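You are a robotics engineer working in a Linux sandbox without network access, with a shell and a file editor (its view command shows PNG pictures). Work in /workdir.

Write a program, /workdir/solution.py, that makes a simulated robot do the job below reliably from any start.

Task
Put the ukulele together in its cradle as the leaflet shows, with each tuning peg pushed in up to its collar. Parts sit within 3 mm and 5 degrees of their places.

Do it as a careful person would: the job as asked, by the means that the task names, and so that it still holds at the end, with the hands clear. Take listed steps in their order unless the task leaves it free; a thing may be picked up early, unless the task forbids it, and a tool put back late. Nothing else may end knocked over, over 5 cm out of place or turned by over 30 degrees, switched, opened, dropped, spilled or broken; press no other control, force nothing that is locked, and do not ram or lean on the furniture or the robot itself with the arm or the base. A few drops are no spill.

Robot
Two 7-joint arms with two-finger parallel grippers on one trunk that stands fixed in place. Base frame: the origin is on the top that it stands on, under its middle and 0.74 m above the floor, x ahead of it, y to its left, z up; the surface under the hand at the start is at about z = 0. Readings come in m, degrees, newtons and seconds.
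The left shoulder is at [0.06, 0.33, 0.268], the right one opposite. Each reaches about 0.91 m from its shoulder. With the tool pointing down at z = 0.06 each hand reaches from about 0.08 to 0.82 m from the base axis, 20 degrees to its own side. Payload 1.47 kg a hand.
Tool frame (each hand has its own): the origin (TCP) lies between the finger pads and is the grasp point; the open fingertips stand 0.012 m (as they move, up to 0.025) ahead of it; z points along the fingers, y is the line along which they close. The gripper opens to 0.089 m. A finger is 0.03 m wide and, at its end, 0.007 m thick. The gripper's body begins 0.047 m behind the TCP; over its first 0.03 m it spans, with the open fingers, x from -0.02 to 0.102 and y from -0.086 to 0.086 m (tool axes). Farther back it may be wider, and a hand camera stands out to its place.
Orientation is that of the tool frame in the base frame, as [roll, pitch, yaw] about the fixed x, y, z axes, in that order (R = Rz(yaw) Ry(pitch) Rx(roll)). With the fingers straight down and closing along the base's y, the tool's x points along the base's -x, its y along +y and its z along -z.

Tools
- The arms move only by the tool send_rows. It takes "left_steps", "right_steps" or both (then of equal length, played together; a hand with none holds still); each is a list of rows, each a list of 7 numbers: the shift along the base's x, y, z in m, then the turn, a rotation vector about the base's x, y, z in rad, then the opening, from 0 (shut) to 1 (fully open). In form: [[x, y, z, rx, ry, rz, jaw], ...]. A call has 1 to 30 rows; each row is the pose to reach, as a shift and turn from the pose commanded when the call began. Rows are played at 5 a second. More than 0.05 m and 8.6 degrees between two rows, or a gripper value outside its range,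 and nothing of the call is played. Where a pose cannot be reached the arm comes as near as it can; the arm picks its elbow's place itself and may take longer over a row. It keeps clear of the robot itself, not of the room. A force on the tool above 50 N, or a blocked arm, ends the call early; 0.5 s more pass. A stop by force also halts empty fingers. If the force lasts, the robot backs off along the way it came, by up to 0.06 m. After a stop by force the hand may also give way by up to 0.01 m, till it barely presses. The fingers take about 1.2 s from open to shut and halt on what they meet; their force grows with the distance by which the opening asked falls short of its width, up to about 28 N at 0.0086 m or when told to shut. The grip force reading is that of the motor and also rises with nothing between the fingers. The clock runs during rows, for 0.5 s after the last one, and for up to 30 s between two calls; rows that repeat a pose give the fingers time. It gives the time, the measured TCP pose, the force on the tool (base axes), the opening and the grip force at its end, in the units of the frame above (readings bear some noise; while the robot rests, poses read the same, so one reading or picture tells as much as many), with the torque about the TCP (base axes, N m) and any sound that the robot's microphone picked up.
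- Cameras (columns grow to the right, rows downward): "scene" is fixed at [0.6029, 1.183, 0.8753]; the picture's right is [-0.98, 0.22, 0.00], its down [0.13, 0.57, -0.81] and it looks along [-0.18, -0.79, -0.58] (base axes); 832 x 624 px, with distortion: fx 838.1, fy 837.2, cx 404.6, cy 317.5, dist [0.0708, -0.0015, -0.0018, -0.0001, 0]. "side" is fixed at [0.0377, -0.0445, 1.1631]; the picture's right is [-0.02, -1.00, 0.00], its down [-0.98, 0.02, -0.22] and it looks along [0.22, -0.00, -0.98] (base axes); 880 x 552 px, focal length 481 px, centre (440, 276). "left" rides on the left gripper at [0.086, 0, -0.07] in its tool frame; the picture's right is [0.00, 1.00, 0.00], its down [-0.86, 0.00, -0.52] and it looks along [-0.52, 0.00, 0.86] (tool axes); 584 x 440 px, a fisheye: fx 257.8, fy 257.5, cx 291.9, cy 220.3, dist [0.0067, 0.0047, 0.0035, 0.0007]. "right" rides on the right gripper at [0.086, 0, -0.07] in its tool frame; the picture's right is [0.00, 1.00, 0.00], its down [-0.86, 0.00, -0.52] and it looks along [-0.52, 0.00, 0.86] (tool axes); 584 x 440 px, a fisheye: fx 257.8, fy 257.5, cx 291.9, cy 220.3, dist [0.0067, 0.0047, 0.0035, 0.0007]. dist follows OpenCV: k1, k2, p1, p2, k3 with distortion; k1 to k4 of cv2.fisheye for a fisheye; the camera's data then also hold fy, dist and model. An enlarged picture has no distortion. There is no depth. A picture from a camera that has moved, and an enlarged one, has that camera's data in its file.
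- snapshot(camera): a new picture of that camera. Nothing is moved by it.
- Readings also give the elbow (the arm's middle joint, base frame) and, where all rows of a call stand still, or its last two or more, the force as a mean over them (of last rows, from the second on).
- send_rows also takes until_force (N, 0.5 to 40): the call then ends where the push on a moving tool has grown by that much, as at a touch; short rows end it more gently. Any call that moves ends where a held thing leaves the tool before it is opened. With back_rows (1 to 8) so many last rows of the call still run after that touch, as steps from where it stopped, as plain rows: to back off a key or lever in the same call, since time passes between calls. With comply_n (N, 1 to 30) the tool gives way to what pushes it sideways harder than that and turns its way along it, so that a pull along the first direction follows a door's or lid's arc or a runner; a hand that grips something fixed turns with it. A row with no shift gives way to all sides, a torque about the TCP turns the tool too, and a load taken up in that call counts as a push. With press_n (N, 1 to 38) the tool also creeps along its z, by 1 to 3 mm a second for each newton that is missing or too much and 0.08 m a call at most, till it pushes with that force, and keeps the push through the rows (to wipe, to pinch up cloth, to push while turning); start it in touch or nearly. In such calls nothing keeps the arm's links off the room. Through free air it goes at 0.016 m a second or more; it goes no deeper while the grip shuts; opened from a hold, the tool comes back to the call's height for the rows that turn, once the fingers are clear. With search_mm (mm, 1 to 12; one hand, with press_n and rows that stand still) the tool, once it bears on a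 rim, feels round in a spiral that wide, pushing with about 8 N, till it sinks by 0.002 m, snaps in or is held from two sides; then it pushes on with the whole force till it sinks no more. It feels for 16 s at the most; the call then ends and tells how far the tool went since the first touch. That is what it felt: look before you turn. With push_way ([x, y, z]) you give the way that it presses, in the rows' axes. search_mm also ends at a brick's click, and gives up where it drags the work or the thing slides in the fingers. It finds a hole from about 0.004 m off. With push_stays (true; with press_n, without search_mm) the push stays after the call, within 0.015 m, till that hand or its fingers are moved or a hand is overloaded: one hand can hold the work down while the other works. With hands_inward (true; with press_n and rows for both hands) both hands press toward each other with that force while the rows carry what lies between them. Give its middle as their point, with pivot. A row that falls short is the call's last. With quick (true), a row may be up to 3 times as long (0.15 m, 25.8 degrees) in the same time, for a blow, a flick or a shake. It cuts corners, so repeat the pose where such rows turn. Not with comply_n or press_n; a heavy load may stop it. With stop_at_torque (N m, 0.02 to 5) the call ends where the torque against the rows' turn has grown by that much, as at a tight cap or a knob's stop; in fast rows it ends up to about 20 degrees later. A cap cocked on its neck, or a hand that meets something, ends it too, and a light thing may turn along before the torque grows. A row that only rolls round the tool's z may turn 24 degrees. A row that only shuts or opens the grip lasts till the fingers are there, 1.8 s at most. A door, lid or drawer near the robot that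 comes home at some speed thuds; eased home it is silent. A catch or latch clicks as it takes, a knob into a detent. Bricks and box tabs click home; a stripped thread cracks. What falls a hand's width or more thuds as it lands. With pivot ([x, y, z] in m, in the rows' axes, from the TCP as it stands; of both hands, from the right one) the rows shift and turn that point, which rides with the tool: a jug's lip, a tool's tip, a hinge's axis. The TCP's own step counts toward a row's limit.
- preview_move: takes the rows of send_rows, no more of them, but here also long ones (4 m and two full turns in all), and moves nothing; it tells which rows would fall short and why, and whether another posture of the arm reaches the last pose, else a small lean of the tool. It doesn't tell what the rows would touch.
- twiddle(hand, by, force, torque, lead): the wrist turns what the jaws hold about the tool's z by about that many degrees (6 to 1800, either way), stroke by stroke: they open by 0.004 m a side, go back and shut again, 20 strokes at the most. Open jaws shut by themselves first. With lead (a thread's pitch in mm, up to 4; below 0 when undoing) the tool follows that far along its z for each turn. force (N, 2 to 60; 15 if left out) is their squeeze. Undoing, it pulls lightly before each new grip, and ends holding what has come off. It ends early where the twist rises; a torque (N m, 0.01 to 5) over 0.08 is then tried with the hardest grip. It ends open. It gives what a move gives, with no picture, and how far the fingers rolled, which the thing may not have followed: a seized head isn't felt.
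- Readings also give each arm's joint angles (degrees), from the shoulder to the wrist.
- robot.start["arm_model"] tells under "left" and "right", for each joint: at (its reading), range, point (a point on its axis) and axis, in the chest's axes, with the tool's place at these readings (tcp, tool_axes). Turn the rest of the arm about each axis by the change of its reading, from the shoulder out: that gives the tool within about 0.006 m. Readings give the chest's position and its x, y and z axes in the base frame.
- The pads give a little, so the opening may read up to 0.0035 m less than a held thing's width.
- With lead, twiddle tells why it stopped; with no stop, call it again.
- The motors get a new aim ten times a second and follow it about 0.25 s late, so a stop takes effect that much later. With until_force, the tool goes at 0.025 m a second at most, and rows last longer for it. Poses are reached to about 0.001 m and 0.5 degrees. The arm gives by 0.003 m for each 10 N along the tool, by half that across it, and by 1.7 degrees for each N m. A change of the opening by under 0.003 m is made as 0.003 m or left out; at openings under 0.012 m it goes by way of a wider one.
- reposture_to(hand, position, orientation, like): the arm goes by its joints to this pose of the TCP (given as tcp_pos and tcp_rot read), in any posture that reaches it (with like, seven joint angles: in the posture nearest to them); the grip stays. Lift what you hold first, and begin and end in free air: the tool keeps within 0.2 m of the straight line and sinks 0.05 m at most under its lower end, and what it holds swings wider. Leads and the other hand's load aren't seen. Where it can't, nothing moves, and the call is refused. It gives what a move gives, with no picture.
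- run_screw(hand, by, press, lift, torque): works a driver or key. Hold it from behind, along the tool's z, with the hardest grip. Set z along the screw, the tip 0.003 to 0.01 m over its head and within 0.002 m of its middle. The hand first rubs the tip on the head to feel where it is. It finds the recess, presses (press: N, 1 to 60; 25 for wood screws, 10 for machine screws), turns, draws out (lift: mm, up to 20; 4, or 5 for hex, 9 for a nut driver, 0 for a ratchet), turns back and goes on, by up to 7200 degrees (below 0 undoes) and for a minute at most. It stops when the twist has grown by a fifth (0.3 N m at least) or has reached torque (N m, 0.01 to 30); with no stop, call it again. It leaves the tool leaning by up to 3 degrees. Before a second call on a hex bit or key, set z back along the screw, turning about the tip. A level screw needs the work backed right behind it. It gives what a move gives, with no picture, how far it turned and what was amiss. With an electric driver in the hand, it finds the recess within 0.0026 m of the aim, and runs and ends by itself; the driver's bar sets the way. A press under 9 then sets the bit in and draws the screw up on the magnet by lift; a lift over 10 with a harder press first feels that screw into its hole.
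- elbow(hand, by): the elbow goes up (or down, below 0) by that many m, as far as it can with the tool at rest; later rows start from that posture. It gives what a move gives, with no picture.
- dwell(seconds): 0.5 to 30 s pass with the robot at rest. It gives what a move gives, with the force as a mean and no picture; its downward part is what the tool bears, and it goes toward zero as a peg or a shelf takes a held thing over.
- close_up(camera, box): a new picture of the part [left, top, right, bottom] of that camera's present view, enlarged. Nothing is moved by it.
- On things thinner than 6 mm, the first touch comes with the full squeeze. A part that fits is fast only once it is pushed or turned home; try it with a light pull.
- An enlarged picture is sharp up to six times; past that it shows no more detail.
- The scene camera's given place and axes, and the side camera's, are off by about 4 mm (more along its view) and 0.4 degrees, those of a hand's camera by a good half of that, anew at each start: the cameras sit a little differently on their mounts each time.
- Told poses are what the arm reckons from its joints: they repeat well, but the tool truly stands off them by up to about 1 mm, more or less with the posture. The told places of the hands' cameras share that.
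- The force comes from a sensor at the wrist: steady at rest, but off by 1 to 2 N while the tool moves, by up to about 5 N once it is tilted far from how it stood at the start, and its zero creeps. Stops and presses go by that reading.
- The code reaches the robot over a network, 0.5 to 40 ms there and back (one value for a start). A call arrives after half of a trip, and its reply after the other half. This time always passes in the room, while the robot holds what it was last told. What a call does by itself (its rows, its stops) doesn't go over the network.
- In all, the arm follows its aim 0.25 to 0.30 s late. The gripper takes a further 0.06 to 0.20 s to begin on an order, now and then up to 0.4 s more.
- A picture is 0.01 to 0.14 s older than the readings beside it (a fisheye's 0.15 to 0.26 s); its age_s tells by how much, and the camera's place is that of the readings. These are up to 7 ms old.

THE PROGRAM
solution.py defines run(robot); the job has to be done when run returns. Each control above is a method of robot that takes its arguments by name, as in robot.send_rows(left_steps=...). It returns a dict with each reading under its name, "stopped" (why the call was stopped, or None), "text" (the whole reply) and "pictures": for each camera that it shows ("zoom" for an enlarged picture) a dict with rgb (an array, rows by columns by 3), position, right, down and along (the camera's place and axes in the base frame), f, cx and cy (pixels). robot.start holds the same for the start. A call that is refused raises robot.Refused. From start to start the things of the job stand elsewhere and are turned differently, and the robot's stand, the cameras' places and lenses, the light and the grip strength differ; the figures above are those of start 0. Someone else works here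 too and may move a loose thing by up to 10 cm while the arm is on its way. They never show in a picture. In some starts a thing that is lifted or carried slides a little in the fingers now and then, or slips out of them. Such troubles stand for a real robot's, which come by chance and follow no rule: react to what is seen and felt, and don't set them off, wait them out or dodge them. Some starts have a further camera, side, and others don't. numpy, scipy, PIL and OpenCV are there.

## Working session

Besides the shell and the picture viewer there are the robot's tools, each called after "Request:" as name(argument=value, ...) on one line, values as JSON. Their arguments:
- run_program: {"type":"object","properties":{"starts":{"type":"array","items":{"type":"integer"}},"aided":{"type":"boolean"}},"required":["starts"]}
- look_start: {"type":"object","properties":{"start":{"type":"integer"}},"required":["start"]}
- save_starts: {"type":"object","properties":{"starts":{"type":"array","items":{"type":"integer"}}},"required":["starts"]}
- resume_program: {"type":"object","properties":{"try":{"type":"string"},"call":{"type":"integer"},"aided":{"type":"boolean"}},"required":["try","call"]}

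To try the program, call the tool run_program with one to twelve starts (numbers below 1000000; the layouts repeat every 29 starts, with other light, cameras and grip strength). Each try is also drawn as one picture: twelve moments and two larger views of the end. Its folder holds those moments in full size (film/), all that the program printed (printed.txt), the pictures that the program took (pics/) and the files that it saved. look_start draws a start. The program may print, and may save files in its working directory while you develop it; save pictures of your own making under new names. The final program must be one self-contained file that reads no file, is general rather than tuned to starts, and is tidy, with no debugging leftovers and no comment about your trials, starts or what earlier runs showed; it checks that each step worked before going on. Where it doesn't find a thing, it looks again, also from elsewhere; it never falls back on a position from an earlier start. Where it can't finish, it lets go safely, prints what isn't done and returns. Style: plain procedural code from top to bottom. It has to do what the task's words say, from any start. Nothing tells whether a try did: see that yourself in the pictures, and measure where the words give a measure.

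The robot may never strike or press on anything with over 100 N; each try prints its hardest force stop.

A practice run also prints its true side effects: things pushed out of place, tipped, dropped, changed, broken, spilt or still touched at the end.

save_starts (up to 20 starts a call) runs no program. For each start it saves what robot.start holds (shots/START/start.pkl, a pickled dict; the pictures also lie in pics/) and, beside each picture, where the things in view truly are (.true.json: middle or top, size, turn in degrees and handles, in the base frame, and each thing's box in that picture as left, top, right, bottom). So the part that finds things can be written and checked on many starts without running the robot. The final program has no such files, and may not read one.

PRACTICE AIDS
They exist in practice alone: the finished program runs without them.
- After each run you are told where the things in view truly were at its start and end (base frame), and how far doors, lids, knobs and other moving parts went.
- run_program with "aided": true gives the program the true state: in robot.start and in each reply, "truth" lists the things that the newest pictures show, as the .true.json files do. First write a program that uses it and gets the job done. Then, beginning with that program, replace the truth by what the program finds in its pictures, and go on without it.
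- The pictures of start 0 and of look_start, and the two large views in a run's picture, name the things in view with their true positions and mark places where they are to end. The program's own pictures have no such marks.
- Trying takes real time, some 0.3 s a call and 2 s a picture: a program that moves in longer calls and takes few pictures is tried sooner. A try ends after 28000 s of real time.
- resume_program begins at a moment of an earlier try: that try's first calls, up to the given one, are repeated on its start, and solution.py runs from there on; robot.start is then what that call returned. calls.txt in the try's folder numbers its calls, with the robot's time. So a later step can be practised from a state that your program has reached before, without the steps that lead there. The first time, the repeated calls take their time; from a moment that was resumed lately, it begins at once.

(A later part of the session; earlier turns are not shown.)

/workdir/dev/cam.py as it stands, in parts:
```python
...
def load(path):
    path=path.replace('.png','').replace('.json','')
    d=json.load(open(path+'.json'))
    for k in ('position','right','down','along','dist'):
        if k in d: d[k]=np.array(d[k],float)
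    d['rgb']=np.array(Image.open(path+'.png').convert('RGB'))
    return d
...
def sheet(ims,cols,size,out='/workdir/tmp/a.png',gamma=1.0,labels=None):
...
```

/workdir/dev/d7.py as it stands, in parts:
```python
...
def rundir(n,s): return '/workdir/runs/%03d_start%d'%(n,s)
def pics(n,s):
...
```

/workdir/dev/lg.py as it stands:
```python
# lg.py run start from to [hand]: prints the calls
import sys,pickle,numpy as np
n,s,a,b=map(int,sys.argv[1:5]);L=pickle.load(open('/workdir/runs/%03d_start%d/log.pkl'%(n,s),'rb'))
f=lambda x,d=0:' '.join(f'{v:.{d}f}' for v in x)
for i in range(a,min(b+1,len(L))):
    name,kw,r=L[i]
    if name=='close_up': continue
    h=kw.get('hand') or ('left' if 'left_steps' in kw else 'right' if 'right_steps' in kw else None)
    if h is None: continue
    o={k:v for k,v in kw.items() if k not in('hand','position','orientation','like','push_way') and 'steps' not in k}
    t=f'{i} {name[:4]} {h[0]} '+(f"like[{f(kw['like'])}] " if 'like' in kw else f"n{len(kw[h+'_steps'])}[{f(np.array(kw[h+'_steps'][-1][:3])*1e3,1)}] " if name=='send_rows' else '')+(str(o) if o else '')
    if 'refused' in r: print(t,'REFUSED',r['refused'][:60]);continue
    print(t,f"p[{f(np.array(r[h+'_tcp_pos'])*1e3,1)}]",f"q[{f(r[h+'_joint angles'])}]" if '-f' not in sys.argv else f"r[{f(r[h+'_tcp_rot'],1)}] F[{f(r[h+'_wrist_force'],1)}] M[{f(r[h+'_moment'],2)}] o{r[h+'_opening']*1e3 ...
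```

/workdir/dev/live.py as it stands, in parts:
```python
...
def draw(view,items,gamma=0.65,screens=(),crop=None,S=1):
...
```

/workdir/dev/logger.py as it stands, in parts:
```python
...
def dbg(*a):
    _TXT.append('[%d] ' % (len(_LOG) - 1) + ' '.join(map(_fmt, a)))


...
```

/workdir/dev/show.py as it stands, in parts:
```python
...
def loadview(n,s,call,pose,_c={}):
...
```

Request:
run_program(starts=[87,89,91,96,99,100,101,102])

```text
start 87: the program ran to its end; ended at 431 s after 255 calls; force stops 0; side effects: none; picture: runs/022_start87/film.png
truly, at the start (base frame, m): spruce brace middle [0.685, -0.192, 0.008], turned -144.0 degrees; ukulele neck middle [0.475, -0.097, 0.03], turned -90.0 degrees; spruce soundboard middle [0.273, 0.451, 0.022], turned 96.0 degrees; rosette ring middle [0.186, -0.296, 0.006], turned 147.0 degrees; ukulele bridge middle [0.288, -0.179, 0.005], turned -45.0 degrees; fretboard middle [0.48, 0.209, 0.017], turned -90.0 degrees; white saddle middle [0.095, 0.086, 0.008], turned -119.0 degrees; black string guide middle [0.126, -0.068, 0.008], turned 131.0 degrees; tuning peg middle [0.317, -0.348, 0.011], turned -85.0 degrees; tuning peg middle [0.394, -0.332, 0.02], turned -90.0 degrees; tuning peg middle [0.314, -0.389, 0.02], turned -87.0 degrees; tuning peg middle [0.394, -0.388, 0.02], turned -90.0 degrees; ukulele body middle [0.32, 0.18, 0.034], turned -90.0 degrees; leaflet middle [0.617, 0.118, 0.133], turned -90.0 degrees
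truly, at the end (base frame, m): spruce brace middle [0.32, 0.202, 0.052], turned -90.0 degrees; ukulele neck middle [0.32, -0.076, 0.044], turned -90.0 degrees; spruce soundboard middle [0.277, 0.451, 0.022], turned 96.0 degrees; rosette ring middle [0.186, -0.296, 0.006], turned 147.0 degrees; ukulele bridge middle [0.421, 0.521, 0.005], turned 90.0 degrees; fretboard middle [0.48, 0.209, 0.017], turned -90.0 degrees; white saddle middle [0.095, 0.086, 0.008], turned -119.0 degrees; black string guide middle [0.126, -0.068, 0.008], turned 131.0 degrees; tuning peg middle [0.317, -0.348, 0.011], turned -85.0 degrees; tuning peg middle [0.394, -0.332, 0.02], turned -90.0 degrees; tuning peg middle [0.314, -0.389, 0.02], turned -87.0 degrees; tuning peg middle [0.394, -0.388, 0.02], turned -90.0 degrees; ukulele body middle [0.32, 0.181, 0.034], turned -90.0 degrees; leaflet middle [0.617, 0.118, 0.133], turned -90.0 degrees
Stopped, because the right arm cannot reach. Not fitted: soundboard, rosette, bridge, saddle, string guide, fretboard, peg, peg, peg, peg
The arms could not be parked, because the right arm cannot reach.

start 89: the program ran to its end; ended at 608 s after 302 calls; force stops 8, the hardest at 78 N; side effects: uk body tipped; uk neck is still touched; picture: runs/022_start89/film.png
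truly, at the start (base frame, m): spruce brace middle [0.138, 0.059, 0.008], turned -173.0 degrees; ukulele neck middle [0.475, -0.097, 0.03], turned -90.0 degrees; spruce soundboard middle [0.369, 0.477, 0.022], turned 123.0 degrees; rosette ring middle [0.344, -0.238, 0.006], turned 64.0 degrees; ukulele bridge middle [0.176, -0.231, 0.005], turned -136.0 degrees; fretboard middle [0.48, 0.209, 0.017], turned -90.0 degrees; white saddle middle [0.346, -0.022, 0.016], turned 89.0 degrees; black string guide middle [0.153, 0.177, 0.008], turned 1.0 degrees; tuning peg middle [0.314, -0.332, 0.02], turned -90.0 degrees; tuning peg middle [0.394, -0.332, 0.02], turned -90.0 degrees; tuning peg middle [0.314, -0.388, 0.02], turned -90.0 degrees; tuning peg middle [0.386, -0.374, 0.015], turned -89.0 degrees; ukulele body middle [0.32, 0.18, 0.034], turned -90.0 degrees; leaflet middle [0.66, -0.032, 0.133], turned -89.0 degrees
truly, at the end (base frame, m): spruce brace middle [0.389, 0.367, 0.103], turned -64.0 degrees; ukulele neck middle [0.47, 0.197, 0.307], turned -64.0 degrees; spruce soundboard middle [0.393, 0.362, 0.125], turned -64.0 degrees; rosette ring middle [0.461, 0.077, 0.006], turned -5.0 degrees; ukulele bridge middle [0.176, -0.231, 0.005], turned -136.0 degrees; fretboard middle [0.479, 0.21, 0.017], turned -90.0 degrees; white saddle middle [0.346, -0.022, 0.016], turned 89.0 degrees; black string guide middle [0.153, 0.177, 0.008], turned 1.0 degrees; tuning peg middle [0.314, -0.332, 0.02], turned -90.0 degrees; tuning peg middle [0.394, -0.332, 0.02], turned -90.0 degrees; tuning peg middle [0.314, -0.388, 0.02], turned -90.0 degrees; tuning peg middle [0.386, -0.374, 0.015], turned -89.0 degrees; leaflet middle [0.66, -0.032, 0.133], turned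 -89.0 degrees; ukulele body middle [0.398, 0.341, 0.106], turned -64.0 degrees
Stopped, because the left arm was stopped on its way. Not fitted: rosette, bridge, saddle, string guide, fretboard, peg, peg, peg, peg
The arms could not be parked, because the left arm was stopped on its way.

start 91: the program ran to its end; ended at 2016 s after 1024 calls; force stops 1, the hardest at 50 N; side effects: none; picture: runs/022_start91/film.png
truly, at the start (base frame, m): spruce brace middle [0.33, -0.467, 0.008], turned 104.0 degrees; ukulele neck middle [0.475, -0.097, 0.03], turned -90.0 degrees; spruce soundboard middle [0.406, 0.456, 0.022], turned -12.0 degrees; rosette ring middle [0.26, -0.173, 0.006], turned -168.0 degrees; ukulele bridge middle [0.133, 0.093, 0.005], turned 141.0 degrees; fretboard middle [0.48, 0.209, 0.017], turned -90.0 degrees; white saddle middle [0.06, -0.216, 0.008], turned -144.0 degrees; black string guide middle [0.124, -0.112, 0.008], turned -35.0 degrees; tuning peg middle [0.314, -0.332, 0.02], turned -90.0 degrees; tuning peg middle [0.394, -0.332, 0.02], turned -90.0 degrees; tuning peg middle [0.314, -0.388, 0.02], turned -90.0 degrees; tuning peg middle [0.394, -0.388, 0.02], turned -90.0 degrees; leaflet middle [0.635, 0.081, 0.133], turned -87.0 degrees; ukulele body middle [0.32, 0.18, 0.034], turned -90.0 degrees
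truly, at the end (base frame, m): spruce brace middle [0.319, 0.201, 0.052], turned 91.0 degrees; ukulele neck middle [0.321, -0.076, 0.044], turned -90.0 degrees; spruce soundboard middle [0.32, 0.181, 0.062], turned -89.0 degrees; rosette ring middle [0.333, 0.125, 0.069], turned 133.0 degrees; ukulele bridge middle [0.32, 0.233, 0.068], turned 90.0 degrees; fretboard middle [0.321, -0.01, 0.066], turned -90.0 degrees; white saddle middle [0.32, 0.233, 0.074], turned -90.0 degrees; black string guide middle [0.321, -0.115, 0.065], turned -90.0 degrees; tuning peg middle [0.242, -0.201, 0.006], turned -90.0 degrees; tuning peg middle [0.384, -0.31, 0.008], turned -144.0 degrees; tuning peg middle [0.314, -0.388, 0.02], turned -90.0 degrees; tuning peg middle [0.292, -0.156, 0.048], turned -90.0 degrees; ukulele body middle [0.32, 0.181, 0.034], turned -89.0 degrees
Stopped, because the left arm cannot reach. Not fitted: peg, peg, peg
The arms could not be parked, because the left arm cannot reach.

start 96: the program ran to its end; ended at 645 s after 365 calls; force stops 0; side effects: none; picture: runs/022_start96/film.png
truly, at the start (base frame, m): spruce brace middle [0.178, -0.196, 0.008], turned -46.0 degrees; ukulele neck middle [0.475, -0.097, 0.03], turned -90.0 degrees; spruce soundboard middle [0.408, 0.475, 0.022], turned 82.0 degrees; rosette ring middle [0.474, -0.423, 0.006], turned 9.0 degrees; ukulele bridge middle [0.589, -0.279, 0.005], turned -83.0 degrees; fretboard middle [0.484, 0.202, 0.017], turned -91.0 degrees; white saddle middle [0.197, 0.15, 0.008], turned 80.0 degrees; black string guide middle [0.359, 0.018, 0.014], turned -87.0 degrees; tuning peg middle [0.314, -0.332, 0.02], turned -90.0 degrees; tuning peg middle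 [0.385, -0.346, 0.015], turned -91.0 degrees; tuning peg middle [0.314, -0.388, 0.02], turned -90.0 degrees; tuning peg middle [0.394, -0.388, 0.02], turned -90.0 degrees; leaflet middle [0.644, 0.076, 0.133], turned -96.0 degrees; ukulele body middle [0.32, 0.18, 0.034], turned -90.0 degrees
truly, at the end (base frame, m): spruce brace middle [0.32, 0.199, 0.052], turned -90.0 degrees; ukulele neck middle [0.477, -0.099, 0.03], turned -89.0 degrees; spruce soundboard middle [0.408, 0.475, 0.022], turned 82.0 degrees; rosette ring middle [0.474, -0.423, 0.006], turned 9.0 degrees; ukulele bridge middle [0.589, -0.279, 0.005], turned -83.0 degrees; fretboard middle [0.484, 0.202, 0.017], turned -91.0 degrees; white saddle middle [0.197, 0.15, 0.008], turned 80.0 degrees; black string guide middle [0.359, 0.018, 0.014], turned -87.0 degrees; tuning peg middle [0.314, -0.332, 0.02], turned -90.0 degrees; tuning peg middle [0.385, -0.346, 0.015], turned -91.0 degrees; tuning peg middle [0.314, -0.388, 0.02], turned -90.0 degrees; tuning peg middle [0.394, -0.388, 0.02], turned -90.0 degrees
Stopped, because the neck cannot be made out at its seat. Not fitted: neck, soundboard, rosette, bridge, saddle, string guide, fretboard, peg, peg, peg, peg

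start 99: the program ran to its end; ended at 1625 s after 922 calls; force stops 0; side effects: none; picture: runs/022_start99/film.png
truly, at the start (base frame, m): spruce brace middle [0.368, -0.16, 0.008], turned 144.0 degrees; ukulele neck middle [0.475, -0.097, 0.03], turned -90.0 degrees; spruce soundboard middle [0.274, 0.488, 0.021], turned 70.0 degrees; rosette ring middle [0.629, -0.32, 0.006], turned -101.0 degrees; ukulele bridge middle [0.524, 0.148, 0.005], turned -1.0 degrees; fretboard middle [0.478, 0.209, 0.017], turned -90.0 degrees; white saddle middle [0.198, -0.002, 0.008], turned 114.0 degrees; black string guide middle [0.535, -0.228, 0.008], turned -15.0 degrees; tuning peg middle [0.314, -0.332, 0.02], turned -90.0 degrees; tuning peg middle [0.394, -0.332, 0.02], turned -90.0 degrees; tuning peg middle [0.314, -0.388, 0.02], turned -90.0 degrees; tuning peg middle [0.394, -0.388, 0.02], turned -90.0 degrees; leaflet middle [0.653, 0.034, 0.133], turned -89.0 degrees; ukulele body middle [0.32, 0.18, 0.034], turned -90.0 degrees
truly, at the end (base frame, m): spruce brace middle [0.32, 0.2, 0.052], turned 90.0 degrees; ukulele neck middle [0.32, -0.077, 0.044], turned -90.0 degrees; spruce soundboard middle [0.319, 0.18, 0.062], turned -90.0 degrees; rosette ring middle [0.345, 0.141, 0.069], turned -107.0 degrees; ukulele bridge middle [0.319, 0.232, 0.068], turned -90.0 degrees; fretboard middle [0.319, -0.011, 0.066], turned -90.0 degrees; white saddle middle [0.319, 0.232, 0.074], turned 90.0 degrees; black string guide middle [0.32, -0.117, 0.065], turned -89.0 degrees; tuning peg middle [0.291, -0.157, 0.048], turned -90.0 degrees; tuning peg middle [0.394, -0.332, 0.02], turned -90.0 degrees; tuning peg middle [0.163, -0.124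, 0.006], turned 89.0 degrees; tuning peg middle [0.394, -0.388, 0.02], turned -90.0 degrees
Stopped, because the left arm cannot reach. Not fitted: peg, peg, peg

start 100: the program ran to its end; ended at 1321 s after 680 calls; force stops 0; side effects: none; picture: runs/022_start100/film.png
truly, at the start (base frame, m): spruce brace middle [0.226, -0.133, 0.008], turned -108.0 degrees; ukulele neck middle [0.475, -0.097, 0.03], turned -90.0 degrees; spruce soundboard middle [0.339, 0.519, 0.018], turned 24.0 degrees; rosette ring middle [0.324, -0.22, 0.006], turned 122.0 degrees; ukulele bridge middle [0.029, -0.101, 0.005], turned -120.0 degrees; fretboard middle [0.48, 0.209, 0.017], turned -90.0 degrees; white saddle middle [0.103, 0.085, 0.008], turned -95.0 degrees; black string guide middle [0.392, -0.077, 0.008], turned -45.0 degrees; tuning peg middle [0.314, -0.332, 0.02], turned -90.0 degrees; tuning peg middle [0.391, -0.352, 0.011], turned -90.0 degrees; tuning peg middle [0.314, -0.388, 0.02], turned -90.0 degrees; tuning peg middle [0.394, -0.388, 0.02], turned -90.0 degrees; ukulele body middle [0.32, 0.18, 0.034], turned -90.0 degrees; leaflet middle [0.654, -0.048, 0.133], turned -90.0 degrees
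truly, at the end (base frame, m): spruce brace middle [0.32, 0.201, 0.052], turned -90.0 degrees; ukulele neck middle [0.319, -0.077, 0.044], turned -90.0 degrees; spruce soundboard middle [0.319, 0.181, 0.062], turned -91.0 degrees; rosette ring middle [0.319, 0.136, 0.061], turned 149.0 degrees; ukulele bridge middle [0.32, 0.234, 0.068], turned -91.0 degrees; fretboard middle [0.319, -0.011, 0.066], turned -90.0 degrees; white saddle middle [0.32, 0.234, 0.074], turned -91.0 degrees; black string guide middle [0.32, -0.116, 0.065], turned -90.0 degrees; tuning peg middle [0.314, -0.332, 0.02], turned -90.0 degrees; tuning peg middle [0.477, -0.437, 0.006], turned 88.0 degrees; tuning peg middle [0.314, -0.388, 0.02], turned -90.0 degrees; tuning peg middle [0.394, -0.388, 0.02], turned -90.0 degrees
Stopped, because the right arm cannot reach. Not fitted: peg, peg, peg, peg

start 101: the program ran to its end; ended at 1744 s after 966 calls; force stops 1, the hardest at 50 N; side effects: none; picture: runs/022_start101/film.png
truly, at the start (base frame, m): spruce brace middle [0.13, -0.103, 0.008], turned -40.0 degrees; ukulele neck middle [0.475, -0.097, 0.03], turned -90.0 degrees; spruce soundboard middle [0.327, 0.538, 0.017], turned 139.0 degrees; rosette ring middle [0.195, -0.287, 0.006], turned 117.0 degrees; ukulele bridge middle [0.394, -0.187, 0.005], turned -169.0 degrees; fretboard middle [0.48, 0.209, 0.017], turned -90.0 degrees; white saddle middle [0.206, 0.102, 0.012], turned -69.0 degrees; black string guide middle [0.16, 0.019, 0.008], turned 58.0 degrees; tuning peg middle [0.314, -0.332, 0.02], turned -90.0 degrees; tuning peg middle [0.394, -0.332, 0.02], turned -90.0 degrees; tuning peg middle [0.314, -0.388, 0.02], turned -90.0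 degrees; tuning peg middle [0.386, -0.372, 0.011], turned -91.0 degrees; leaflet middle [0.65, -0.016, 0.133], turned -94.0 degrees; ukulele body middle [0.32, 0.18, 0.034], turned -90.0 degrees
truly, at the end (base frame, m): spruce brace middle [0.32, 0.2, 0.052], turned -90.0 degrees; ukulele neck middle [0.318, -0.077, 0.044], turned -90.0 degrees; spruce soundboard middle [0.319, 0.181, 0.062], turned -90.0 degrees; rosette ring middle [0.319, 0.136, 0.061], turned 121.0 degrees; ukulele bridge middle [0.319, 0.233, 0.068], turned -91.0 degrees; fretboard middle [0.318, -0.011, 0.066], turned -90.0 degrees; white saddle middle [0.32, 0.233, 0.074], turned -91.0 degrees; black string guide middle [0.317, -0.116, 0.065], turned 89.0 degrees; tuning peg middle [0.288, -0.157, 0.048], turned -90.0 degrees; tuning peg middle [0.393, -0.331, 0.02], turned -94.0 degrees; tuning peg middle [0.314, -0.388, 0.02], turned -90.0 degrees; tuning peg middle [0.165, 0.02, 0.006], turned -152.0 degrees
Stopped, because the right arm did not arrive: None. Not fitted: peg, peg, peg

start 102: the program ran to its end; ended at 660 s after 311 calls; force stops 0; side effects: none; picture: runs/022_start102/film.png
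truly, at the start (base frame, m): spruce brace middle [0.203, -0.204, 0.008], turned 90.0 degrees; ukulele neck middle [0.475, -0.097, 0.03], turned -90.0 degrees; spruce soundboard middle [0.34, 0.499, 0.019], turned 173.0 degrees; rosette ring middle [0.168, -0.331, 0.006], turned -94.0 degrees; ukulele bridge middle [0.156, 0.089, 0.005], turned 158.0 degrees; fretboard middle [0.482, 0.205, 0.017], turned -91.0 degrees; white saddle middle [0.383, -0.06, 0.008], turned -168.0 degrees; black string guide middle [0.343, -0.123, 0.008], turned 113.0 degrees; tuning peg middle [0.314, -0.332, 0.02], turned -90.0 degrees; tuning peg middle [0.394, -0.332, 0.02], turned -90.0 degrees; tuning peg middle [0.314, -0.388, 0.02], turned -90.0 degrees; tuning peg middle [0.385, -0.366, 0.011], turned -89.0 degrees; leaflet middle [0.637, 0.071, 0.133], turned -91.0 degrees; ukulele body middle [0.32, 0.18, 0.034], turned -90.0 degrees
truly, at the end (base frame, m): spruce brace middle [0.32, 0.201, 0.052], turned 90.0 degrees; ukulele neck middle [0.32, -0.077, 0.044], turned -90.0 degrees; spruce soundboard middle [0.32, 0.18, 0.062], turned -90.0 degrees; rosette ring middle [0.172, -0.333, 0.006], turned -100.0 degrees; ukulele bridge middle [0.156, 0.089, 0.005], turned 158.0 degrees; fretboard middle [0.482, 0.205, 0.017], turned -91.0 degrees; white saddle middle [0.383, -0.06, 0.008], turned -168.0 degrees; black string guide middle [0.163, -0.119, 0.008], turned -149.0 degrees; tuning peg middle [0.314, -0.332, 0.02], turned -90.0 degrees; tuning peg middle [0.394, -0.332, 0.02], turned -90.0 degrees; tuning peg middle [0.314, -0.388, 0.02], turned -90.0 degrees; tuning peg middle [0.385, -0.366, 0.011], turned -89.0 degrees
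Stopped, because the left arm cannot reach. Not fitted: rosette, bridge, saddle, string guide, fretboard, peg, peg, peg, peg
The arms could not be parked, because the left arm cannot reach.
```

```bash
cd /workdir; cat > dev/tr.sh <<'EOF'
#!/bin/bash
# tr.sh run [starts]: results and troubles
r=$(printf %03d $1); shift
for d in $(if [ $# = 0 ]; then ls -dv /workdir/runs/${r}_start*; else for s in "$@"; do echo /workdir/runs/${r}_start$s; done; fi); do
echo "== ${d##*start} $(tail -1 $d/dbg.txt)"
grep -E "TROUBLE|RESULT|Error" $d/dbg.txt | sed -E 's/(RESULT [a-z ]+ [-0-9.]+) .*/\1/; s/install\///; s/\/balk//; s/TROUBLE (the )?/! /; s/RESULT //' | awk '{k=$0; sub(/^\[[0-9]+\] /,"",k); if(k==p){n++} else {if(NR>1) printf "%s; ", (n>1?" x" n:""); printf "%s", substr($0,1,140); n=1; p=k}} END{print (n>1?" x" n:"")}'
done
EOF
chmod +x dev/tr.sh; dev/tr.sh 22
```

```text
== 87 [255] real 645.95 cpu 130.81
[122] brace -0.46; [221] neck -0.29; [243] ! soundboard has tipped in the fingers @ fetch/pick_up/grasp; [244] ! right arm cannot reach @ stand_clear/set_down/travel x6
== 89 [302] real 1149.41 cpu 347.36
[96] ! fingers missed the brace @ fetch/pick_up/grasp; [108] ! brace is not where it was seen @ fetch/pick_up/inspect/locate/miss; [167] brace -0.35; [221] neck -0.27; [264] soundboard -0.11; [283] ! left arm was stopped on its way @ bring_to_seat/step_aside/travel/fly/swing; [285] ! left arm was stopped on its way @ stand_clear/set_down/travel/fly/swing x6
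== 91 [1024] real 2875.91 cpu 621.22
[121] brace -0.46; [149] ! neck cannot be made out at its seat @ bring_to_seat/sight_seat x2; [247] neck -0.27; [290] soundboard -0.19; [333] rosette -0.41; [378] bridge -0.24; [396] ! right arm cannot reach @ bring_to_seat/step_aside/travel x6; [593] saddle 0.23; [640] string guide 0.02; [687] fretboard 0.51; [786] peg -0.47; [824] ! right arm did not arrive: None @ start_peg/stand_against/move; [871] ! right arm did not arrive: stopped in row 6 (right hand): the force on the tool passed its limit at 50 N (the readings are from after; [918] ! right arm did not arrive: None @ start_peg/stand_against/move x3; [1017] ! left arm cannot reach @ stand_clear/set_down/travel x2
== 96 [365] real 821.86 cpu 155.34
[124] brace -0.02; [148] ! neck cannot be made out at its seat @ bring_to_seat/sight_seat x7
== 99 [922] real 2711.54 cpu 399.51
[121] brace -0.45; [179] neck -0.24; [222] soundboard 0.02; [269] rosette -0.36; [279] ! bridge is not where it was seen @ fetch/pick_up/inspect/locate/miss; [391] ! bridge does not go in @ lower_in; [461] bridge 0.02; [504] saddle -1.75; [562] string guide -0.03; [606] fretboard 0.52; [705] peg -0.33; [756] ! left arm cannot reach @ bring_to_seat/step_aside/travel x7
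== 100 [680] real 1839.59 cpu 432.19
[121] brace -0.5; [202] neck -0.31; [245] soundboard -0.27; [290] rosette -0.41; [333] bridge -0.27; [378] saddle 1.51; [378] ! saddle is not home @ install; [392] saddle -0.12; [438] string guide 0.07; [486] fretboard 0.46; [527] ! right arm cannot reach @ bring_to_seat/step_aside/travel x7
== 101 [966] real 2582.39 cpu 390.65
[137] brace -0.45; [219] neck 1.15; [262] soundboard 0.28; [305] rosette -0.47; [347] bridge -0.39; [392] saddle 0.27; [438] string guide 0.01; [452] ! fretboard is not where it was seen @ fetch/pick_up/inspect/locate/miss; [511] fretboard 0.61; [616] peg -0.11; [679] ! right arm did not arrive: stopped in row 5 (right hand): the force on the tool passed its limit at 50 N (the readings are from after; [724] ! right arm did not arrive: None @ start_peg/stand_against/move x6
== 102 [311] real 989.8 cpu 251.07
[124] brace -0.14; [201] neck -0.39; [244] soundboard -0.16; [260] ! rosette slipped out of the fingers @ fetch/pick_up/grasp/move/glide/send/take_readings; [300] ! rosette has tipped in the fingers @ fetch/pick_up/grasp; [301] ! left arm cannot reach @ stand_clear/set_down/travel x5
```

```bash
cd /workdir && cat > dev/d.sh <<'EOF'
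#!/bin/bash
# d.sh run start a b: dbg lines of these calls
awk -v a=$3 -v b=$4 '{n=substr($1,2)+0; if(n>=a&&n<=b) print substr($0,1,190)}' /workdir/runs/$(printf %03d $1)_start$2/dbg.txt
EOF
chmod +x dev/d.sh; dev/d.sh 22 89 264 285; python3 dev/lg.py 22 89 274 284; python3 dev/lg.py 22 89 276 283 -f; dev/d.sh 22 87 222 244; cd dev; python3 show.py 22 89:281 87:243,236 102:300
```

```text
[264] sight 2 [0.89 0.9] host [0.0 0.03 -0.02 -0.01 0.0 -0.02] part [-0.15 -0.1 0.07 0.08 0.05 -0.0]
[264] RESULT soundboard -0.11 [0.04 0.24 -0.2 0.05 -0.04 -0.06]
[266] plan rosette left True 3.69 0.35 57.8 66.8 [0.0 0.0 15.99][180.0 0.0 -0.0] [65.0 46.0 -2.0 84.0 1.0 51.0 4.0]
[274] locate rosette 0.74 [342.95 -237.75 9.6][0.4 -0.86 1.84] moved [2.14 1.1]
[274] plan rosette left True 3.26 0.35 57.8 66.8 [0.0 0.0 15.99][180.0 0.0 180.0] [62.0 46.0 3.0 84.0 -4.0 50.0 8.0]
[279] grasped 57.3 57.8 [0.0 -0.2 0.9]
[281] held 0.76 [0.43 0.14 -1.41 -0.6 -0.07 0.0]
[283] SAYS stopped (left hand): the force on the tool passed its limit at 78 N (the readings are from after the stop)
[283] TROUBLE the left arm was stopped on its way @ install/bring_to_seat/step_aside/travel/fly/swing
[285] SAYS stopped (left hand): the force on the tool passed its limit at 59 N (the readings are from after the stop)
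[285] TROUBLE the left arm was stopped on its way @ stand_clear/set_down/travel/fly/swing
275 send l n3[0.0 0.0 0.0]  p[343.2 -237.9 82.6] q[64 41 0 82 -0 57 5] 
276 send l n4[-0.9 -0.4 -35.0]  p[342.6 -237.7 47.6] q[64 44 -0 84 -1 52 6] 
277 send l n11[0.3 0.1 -22.0] {'until_force': 6} p[342.3 -237.7 25.9] q[64 46 0 85 -1 50 6] 
278 send l n3[0.0 0.0 0.0]  p[342.3 -237.8 26.1] q[64 46 0 84 -1 50 6] 
279 send l n3[0.0 0.0 0.0]  p[342.3 -237.8 26.1] q[64 46 0 84 -1 50 6] 
280 send l n8[-0.2 0.0 30.2]  p[342.1 -238.0 55.7] q[64 43 0 84 -1 53 6] 
282 send l n6[-0.1 -0.1 88.1]  p[342.5 -238.0 143.9] q[63 36 1 80 -1 64 6] 
283 repo l like[35 -28 15 157 8 50 -18]  p[326.9 -193.5 212.6] q[61 19 2 96 1 59 5] stopped (left hand): the force on the tool passed 
284 send l n4[0.0 0.0 5.0]  p[326.7 -192.4 216.4] q[61 19 2 96 0 60 4] 
276 send l n4[-0.9 -0.4 -35.0]  p[342.6 -237.7 47.6] r[-179.3 -0.1 -58.0] F[-0.1 -0.3 0.3] M[0.05 -0.01 0.00] o65.7 
277 send l n11[0.3 0.1 -22.0] {'until_force': 6} p[342.3 -237.7 25.9] r[-179.3 -0.1 -58.0] F[-0.2 -0.3 0.7] M[0.06 -0.03 0.01] o65.7 
278 send l n3[0.0 0.0 0.0]  p[342.3 -237.8 26.1] r[-179.3 -0.1 -58.0] F[-0.1 -0.2 0.7] M[0.04 -0.02 0.00] o57.3 
279 send l n3[0.0 0.0 0.0]  p[342.3 -237.8 26.1] r[-179.3 -0.1 -58.0] F[0.0 -0.2 0.9] M[0.06 -0.01 0.00] o57.3 
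280 send l n8[-0.2 0.0 30.2]  p[342.1 -238.0 55.7] r[-179.3 -0.1 -58.0] F[0.0 0.0 -0.2] M[0.03 -0.01 -0.01] o57.3 
282 send l n6[-0.1 -0.1 88.1]  p[342.5 -238.0 143.9] r[-179.3 -0.2 -58.0] F[0.1 -0.1 -0.5] M[0.01 0.01 0.00] o57.3 
283 repo l like[35 -28 15 157 8 50 -18]  p[326.9 -193.5 212.6] r[178.2 -5.3 -57.4] F[-0.2 -6.7 1.4] M[0.02 -0.05 0.21] o57.3 stopped (left hand): the force on the tool passed 
[223] plan soundboard right True 5.14 0.0 62.2 71.2 [-55.98 0.0 19.35][180.0 -15.0 -0.0] [59.0 66.0 27.0 53.0 -23.0 51.0 -16.0]
[236] locate soundboard 0.7 [273.88 451.9 24.2][0.73 0.57 96.27] moved [1.85 1.11]
[236] plan soundboard right True 4.58 0.0 62.2 71.2 [-55.98 0.0 19.35][180.0 -15.0 -0.0] [62.0 67.0 21.0 50.0 -15.0 53.0 -20.0]
[241] grasped 62.0 62.2 [-0.8 -1.2 2.4]
[243] held 0.87 [0.14 0.66 -9.72 -1.65 11.86 -0.22]
[243] TROUBLE the soundboard has tipped in the fingers @ install/fetch/pick_up/grasp
[244] TROUBLE the right arm cannot reach @ stand_clear/set_down/travel/balk
```

View /workdir/tmp/a.png

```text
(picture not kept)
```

```bash
cd /workdir && dev/d.sh 22 102 246 300 | cut -c1-150; dev/d.sh 22 96 140 148; dev/d.sh 22 91 144 149; dev/d.sh 22 99 345 391 | cut -c1-130 | head -24; cd dev; python3 show.py 22 96:148 91:149 102:293 
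```

```text
[246] plan rosette left True 8.33 2.39 57.8 66.8 [5.97 -0.0 19.29][180.0 15.0 -0.0] [72.0 63.0 8.0 53.0 7.0 73.0 48.0]
[254] locate rosette 0.61 [167.61 -329.79 11.8][-0.01 0.01 6.41] moved [0.88 3.02]
[254] plan rosette left True 8.26 2.64 57.8 66.8 [-10.8 0.0 17.99][180.0 15.0 180.0] [71.0 60.0 8.0 58.0 7.0 68.0 64.0]
[259] grasped 56.8 57.8 [0.2 0.4 2.7]
[260] SAYS stopped in row 8 (left hand): the held thing left the tool
[260] TROUBLE the rosette slipped out of the fingers @ install/fetch/pick_up/grasp/move/glide/send/take_readings
[281] found rosette [(0.8, [164.0, -334.0, 6.0]), (0.18, [165.0, -336.0, 74.0])]
[281] plan rosette left True 10.59 2.29 57.8 66.8 [1.96 -0.0 20.39][180.0 30.0 -0.0] [71.0 65.0 3.0 51.0 25.0 76.0 64.0]
[293] locate rosette 0.7 [163.83 -334.01 12.46][-0.02 0.04 16.84] moved [0.94 1.88]
[293] plan rosette left True 10.17 2.29 57.8 66.8 [1.96 -0.0 20.39][180.0 30.0 -0.0] [69.0 63.0 5.0 54.0 25.0 73.0 64.0]
[298] grasped 57.1 57.8 [0.6 0.2 0.4]
[300] held 0.46 [4.89 1.5 -2.04 -1.63 16.43 1.29]
[300] TROUBLE the rosette has tipped in the fingers @ install/fetch/pick_up/grasp
[140] grasped 38.4 38.32 [0.1 0.1 0.1]
[142] held 0.85 [-0.16 -0.47 0.15 0.11 0.03 -0.07]
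[148] sight 1 [0.04 0.73] host [0.53 -1.19 -0.08 0.01 0.01 -0.02] part [0.26 -0.12 -0.96 -0.06 -0.32 -0.02]
[148] TROUBLE the neck cannot be made out at its seat @ install/bring_to_seat/sight_seat
[149] sight 1 [0.19 0.87] host [-0.39 0.7 0.12 0.04 0.01 0.04] part [0.25 0.1 -0.14 -0.08 0.03 -0.01]
[149] TROUBLE the neck cannot be made out at its seat @ install/bring_to_seat/sight_seat
[345] sight 2 [0.54 0.67] host [-0.13 -0.12 -0.0 0.03 0.03 0.06] part [-0.34 -0.11 0.16 -0.09 -0.19 -0.03]
[345] seen 5.57 [0.12 -0.01 5.5 0.13 -0.14 0.1]
[346] SAYS stopped in row 4 (right hand): touch
[346] fed 5.67 of 8.4 [0.12 0.07 5.6 0.03 -0.14 0.1]
[347] felt 5.46 [-0.4 1.3 2.4]
[349] sight 2 [0.79 0.63] host [-0.23 -1.05 -0.23 0.04 0.01 0.18] part [-0.34 0.6 0.24 0.01 -0.23 0.06]
[349] seen 5.46 [0.4 0.7 5.44 -0.54 0.05 -0.15]
[353] sight 2 [0.83 0.66] host [-0.36 0.02 -0.19 0.03 0.0 0.07] part [0.65 -0.3 -0.36 -0.07 0.13 -0.13]
[356] sight 2 [0.79 0.69] host [-0.02 -0.23 0.25 -0.05 -0.01 0.05] part [-0.18 -0.11 -0.35 -0.04 0.19 -0.08]
[358] fed 6.06 of 8.4 [-0.13 0.61 6.04 0.2 -0.04 -0.05]
[360] sight 2 [0.83 0.67] host [-0.11 0.11 -0.16 0.03 -0.0 -0.0] part [-0.21 -0.14 0.54 -0.1 -0.18 -0.07]
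[360] seen 5.73 [-0.17 0.26 5.67 -0.01 -0.14 0.02]
[361] SAYS stopped in row 5 (right hand): touch
[361] fed 5.75 of 8.4 [-0.17 0.32 5.68 -0.21 -0.14 0.02]
[362] felt 5.74 [0.2 1.0 1.8]
[364] sight 2 [0.82 0.64] host [-0.15 -0.25 -0.06 -0.03 -0.02 0.02] part [-0.08 0.07 0.0 0.04 0.22 0.01]
[364] seen 5.78 [0.35 0.01 5.74 0.14 -0.08 -0.01]
[368] sight 2 [0.84 0.69] host [0.13 0.15 0.23 0.03 -0.0 0.0] part [0.31 0.04 -0.5 0.02 -0.21 -0.05]
[371] sight 2 [0.79 0.7] host [-0.01 0.05 0.21 -0.02 -0.01 0.01] part [0.1 -0.27 -0.28 0.13 0.27 0.2]
[373] fed 6.09 of 8.4 [-0.01 0.59 6.06 0.29 0.07 -0.18]
[375] sight 2 [0.83 0.69] host [0.13 0.04 -0.25 0.07 -0.01 0.02] part [-0.0 0.25 0.28 0.11 0.24 0.16]
[375] seen 6.11 [0.11 0.53 6.02 0.46 0.18 -0.36]
[379] sight 2 [0.84 0.73] host [-0.1 -0.06 0.02 -0.03 0.01 -0.01] part [0.21 -0.05 -0.38 -0.15 -0.01 -0.13]
[382] sight 2 [0.81 0.68] host [-0.17 0.22 -0.06 -0.0 0.02 -0.02] part [0.21 -0.1 0.52 0.06 -0.33 0.03]
```

View /workdir/tmp/a.png

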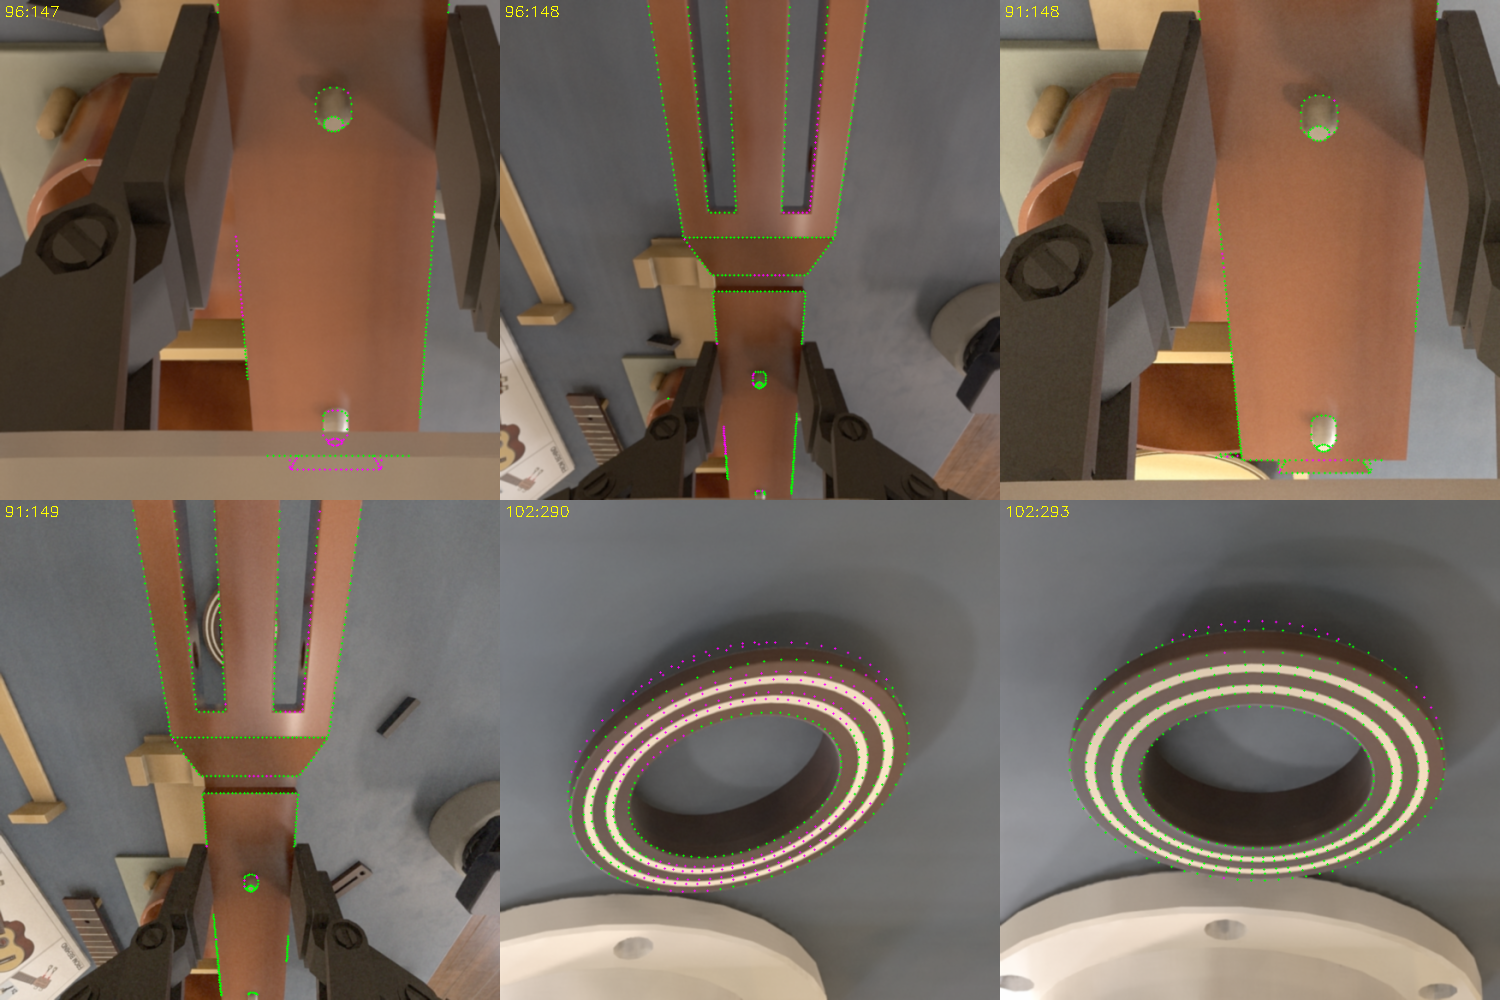

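```bash
cd /workdir/dev && cat > pics.py <<'EOF'
# pics.py run start:call,call ... : the raw pictures taken at or just before these calls
from show import *
n=int(sys.argv[1]);ims=[];lab=[]
for a in sys.argv[2:]:
    s,calls=a.split(':');s=int(s);L=pickle.load(open(rundir(n,s)+'/log.pkl','rb'))
    for c in calls.split(','):
        c=max(i for i in range(int(c)+1) if L[i][0]=='close_up');v=loadview(n,s,c,None);ims.append(draw(v,[]));lab.append(f'{s}:{c}')
k=len(ims);sheet(ims,min(k,3) if k<=6 else 4 if k<=12 else 6,420 if k<=6 else 330 if k<=12 else 240,labels=lab)
EOF
python3 pics.py 22 99:269,344,345,390,391,460,461,504,606 91:333,378,687; grep -E "heard" ../runs/022_start99/dbg.txt ../runs/022_start91/dbg.txt | cut -c9-80; ../dev/d.sh 22 99 391 461 | grep -E "plan|fed|seen|felt" | cut -c1-130
```

```text
[405] plan bridge right True 4.31 3.26 72 81.0 [0.0 0.0 14.51][180.0 0.0 90.0] [48.0 51.0 -2.0 75.0 -0.0 51.0 -132.0]
[413] plan bridge right True 3.92 2.91 72 81.0 [0.0 0.0 13.39][180.0 0.0 90.0] [49.0 52.0 -3.0 75.0 1.0 52.0 -132.0]
[436] fed 6.04 of 8.4 [0.38 0.7 5.93 -0.06 0.23 0.01]
[438] seen 5.99 [0.27 0.13 5.91 -0.26 0.15 0.12]
[439] fed 5.99 of 8.4 [0.47 0.43 5.91 -0.26 0.15 0.12]
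[440] felt 5.94 [-0.8 -1.0 3.6]
[442] seen 5.82 [0.51 0.53 5.82 -0.23 -0.01 0.03]
[451] fed 5.93 of 8.4 [-0.45 0.52 5.92 0.2 0.02 -0.25]
[453] seen 5.72 [-0.38 0.16 5.69 -0.07 0.06 -0.36]
[454] fed 5.73 of 8.4 [-0.47 -0.2 5.71 -0.27 0.05 -0.16]
[455] felt -2.37 [0.0 0.1 -0.4]
[457] seen -1.99 [-0.2 -2.0 -2.12 -0.09 -0.27 0.3]
```

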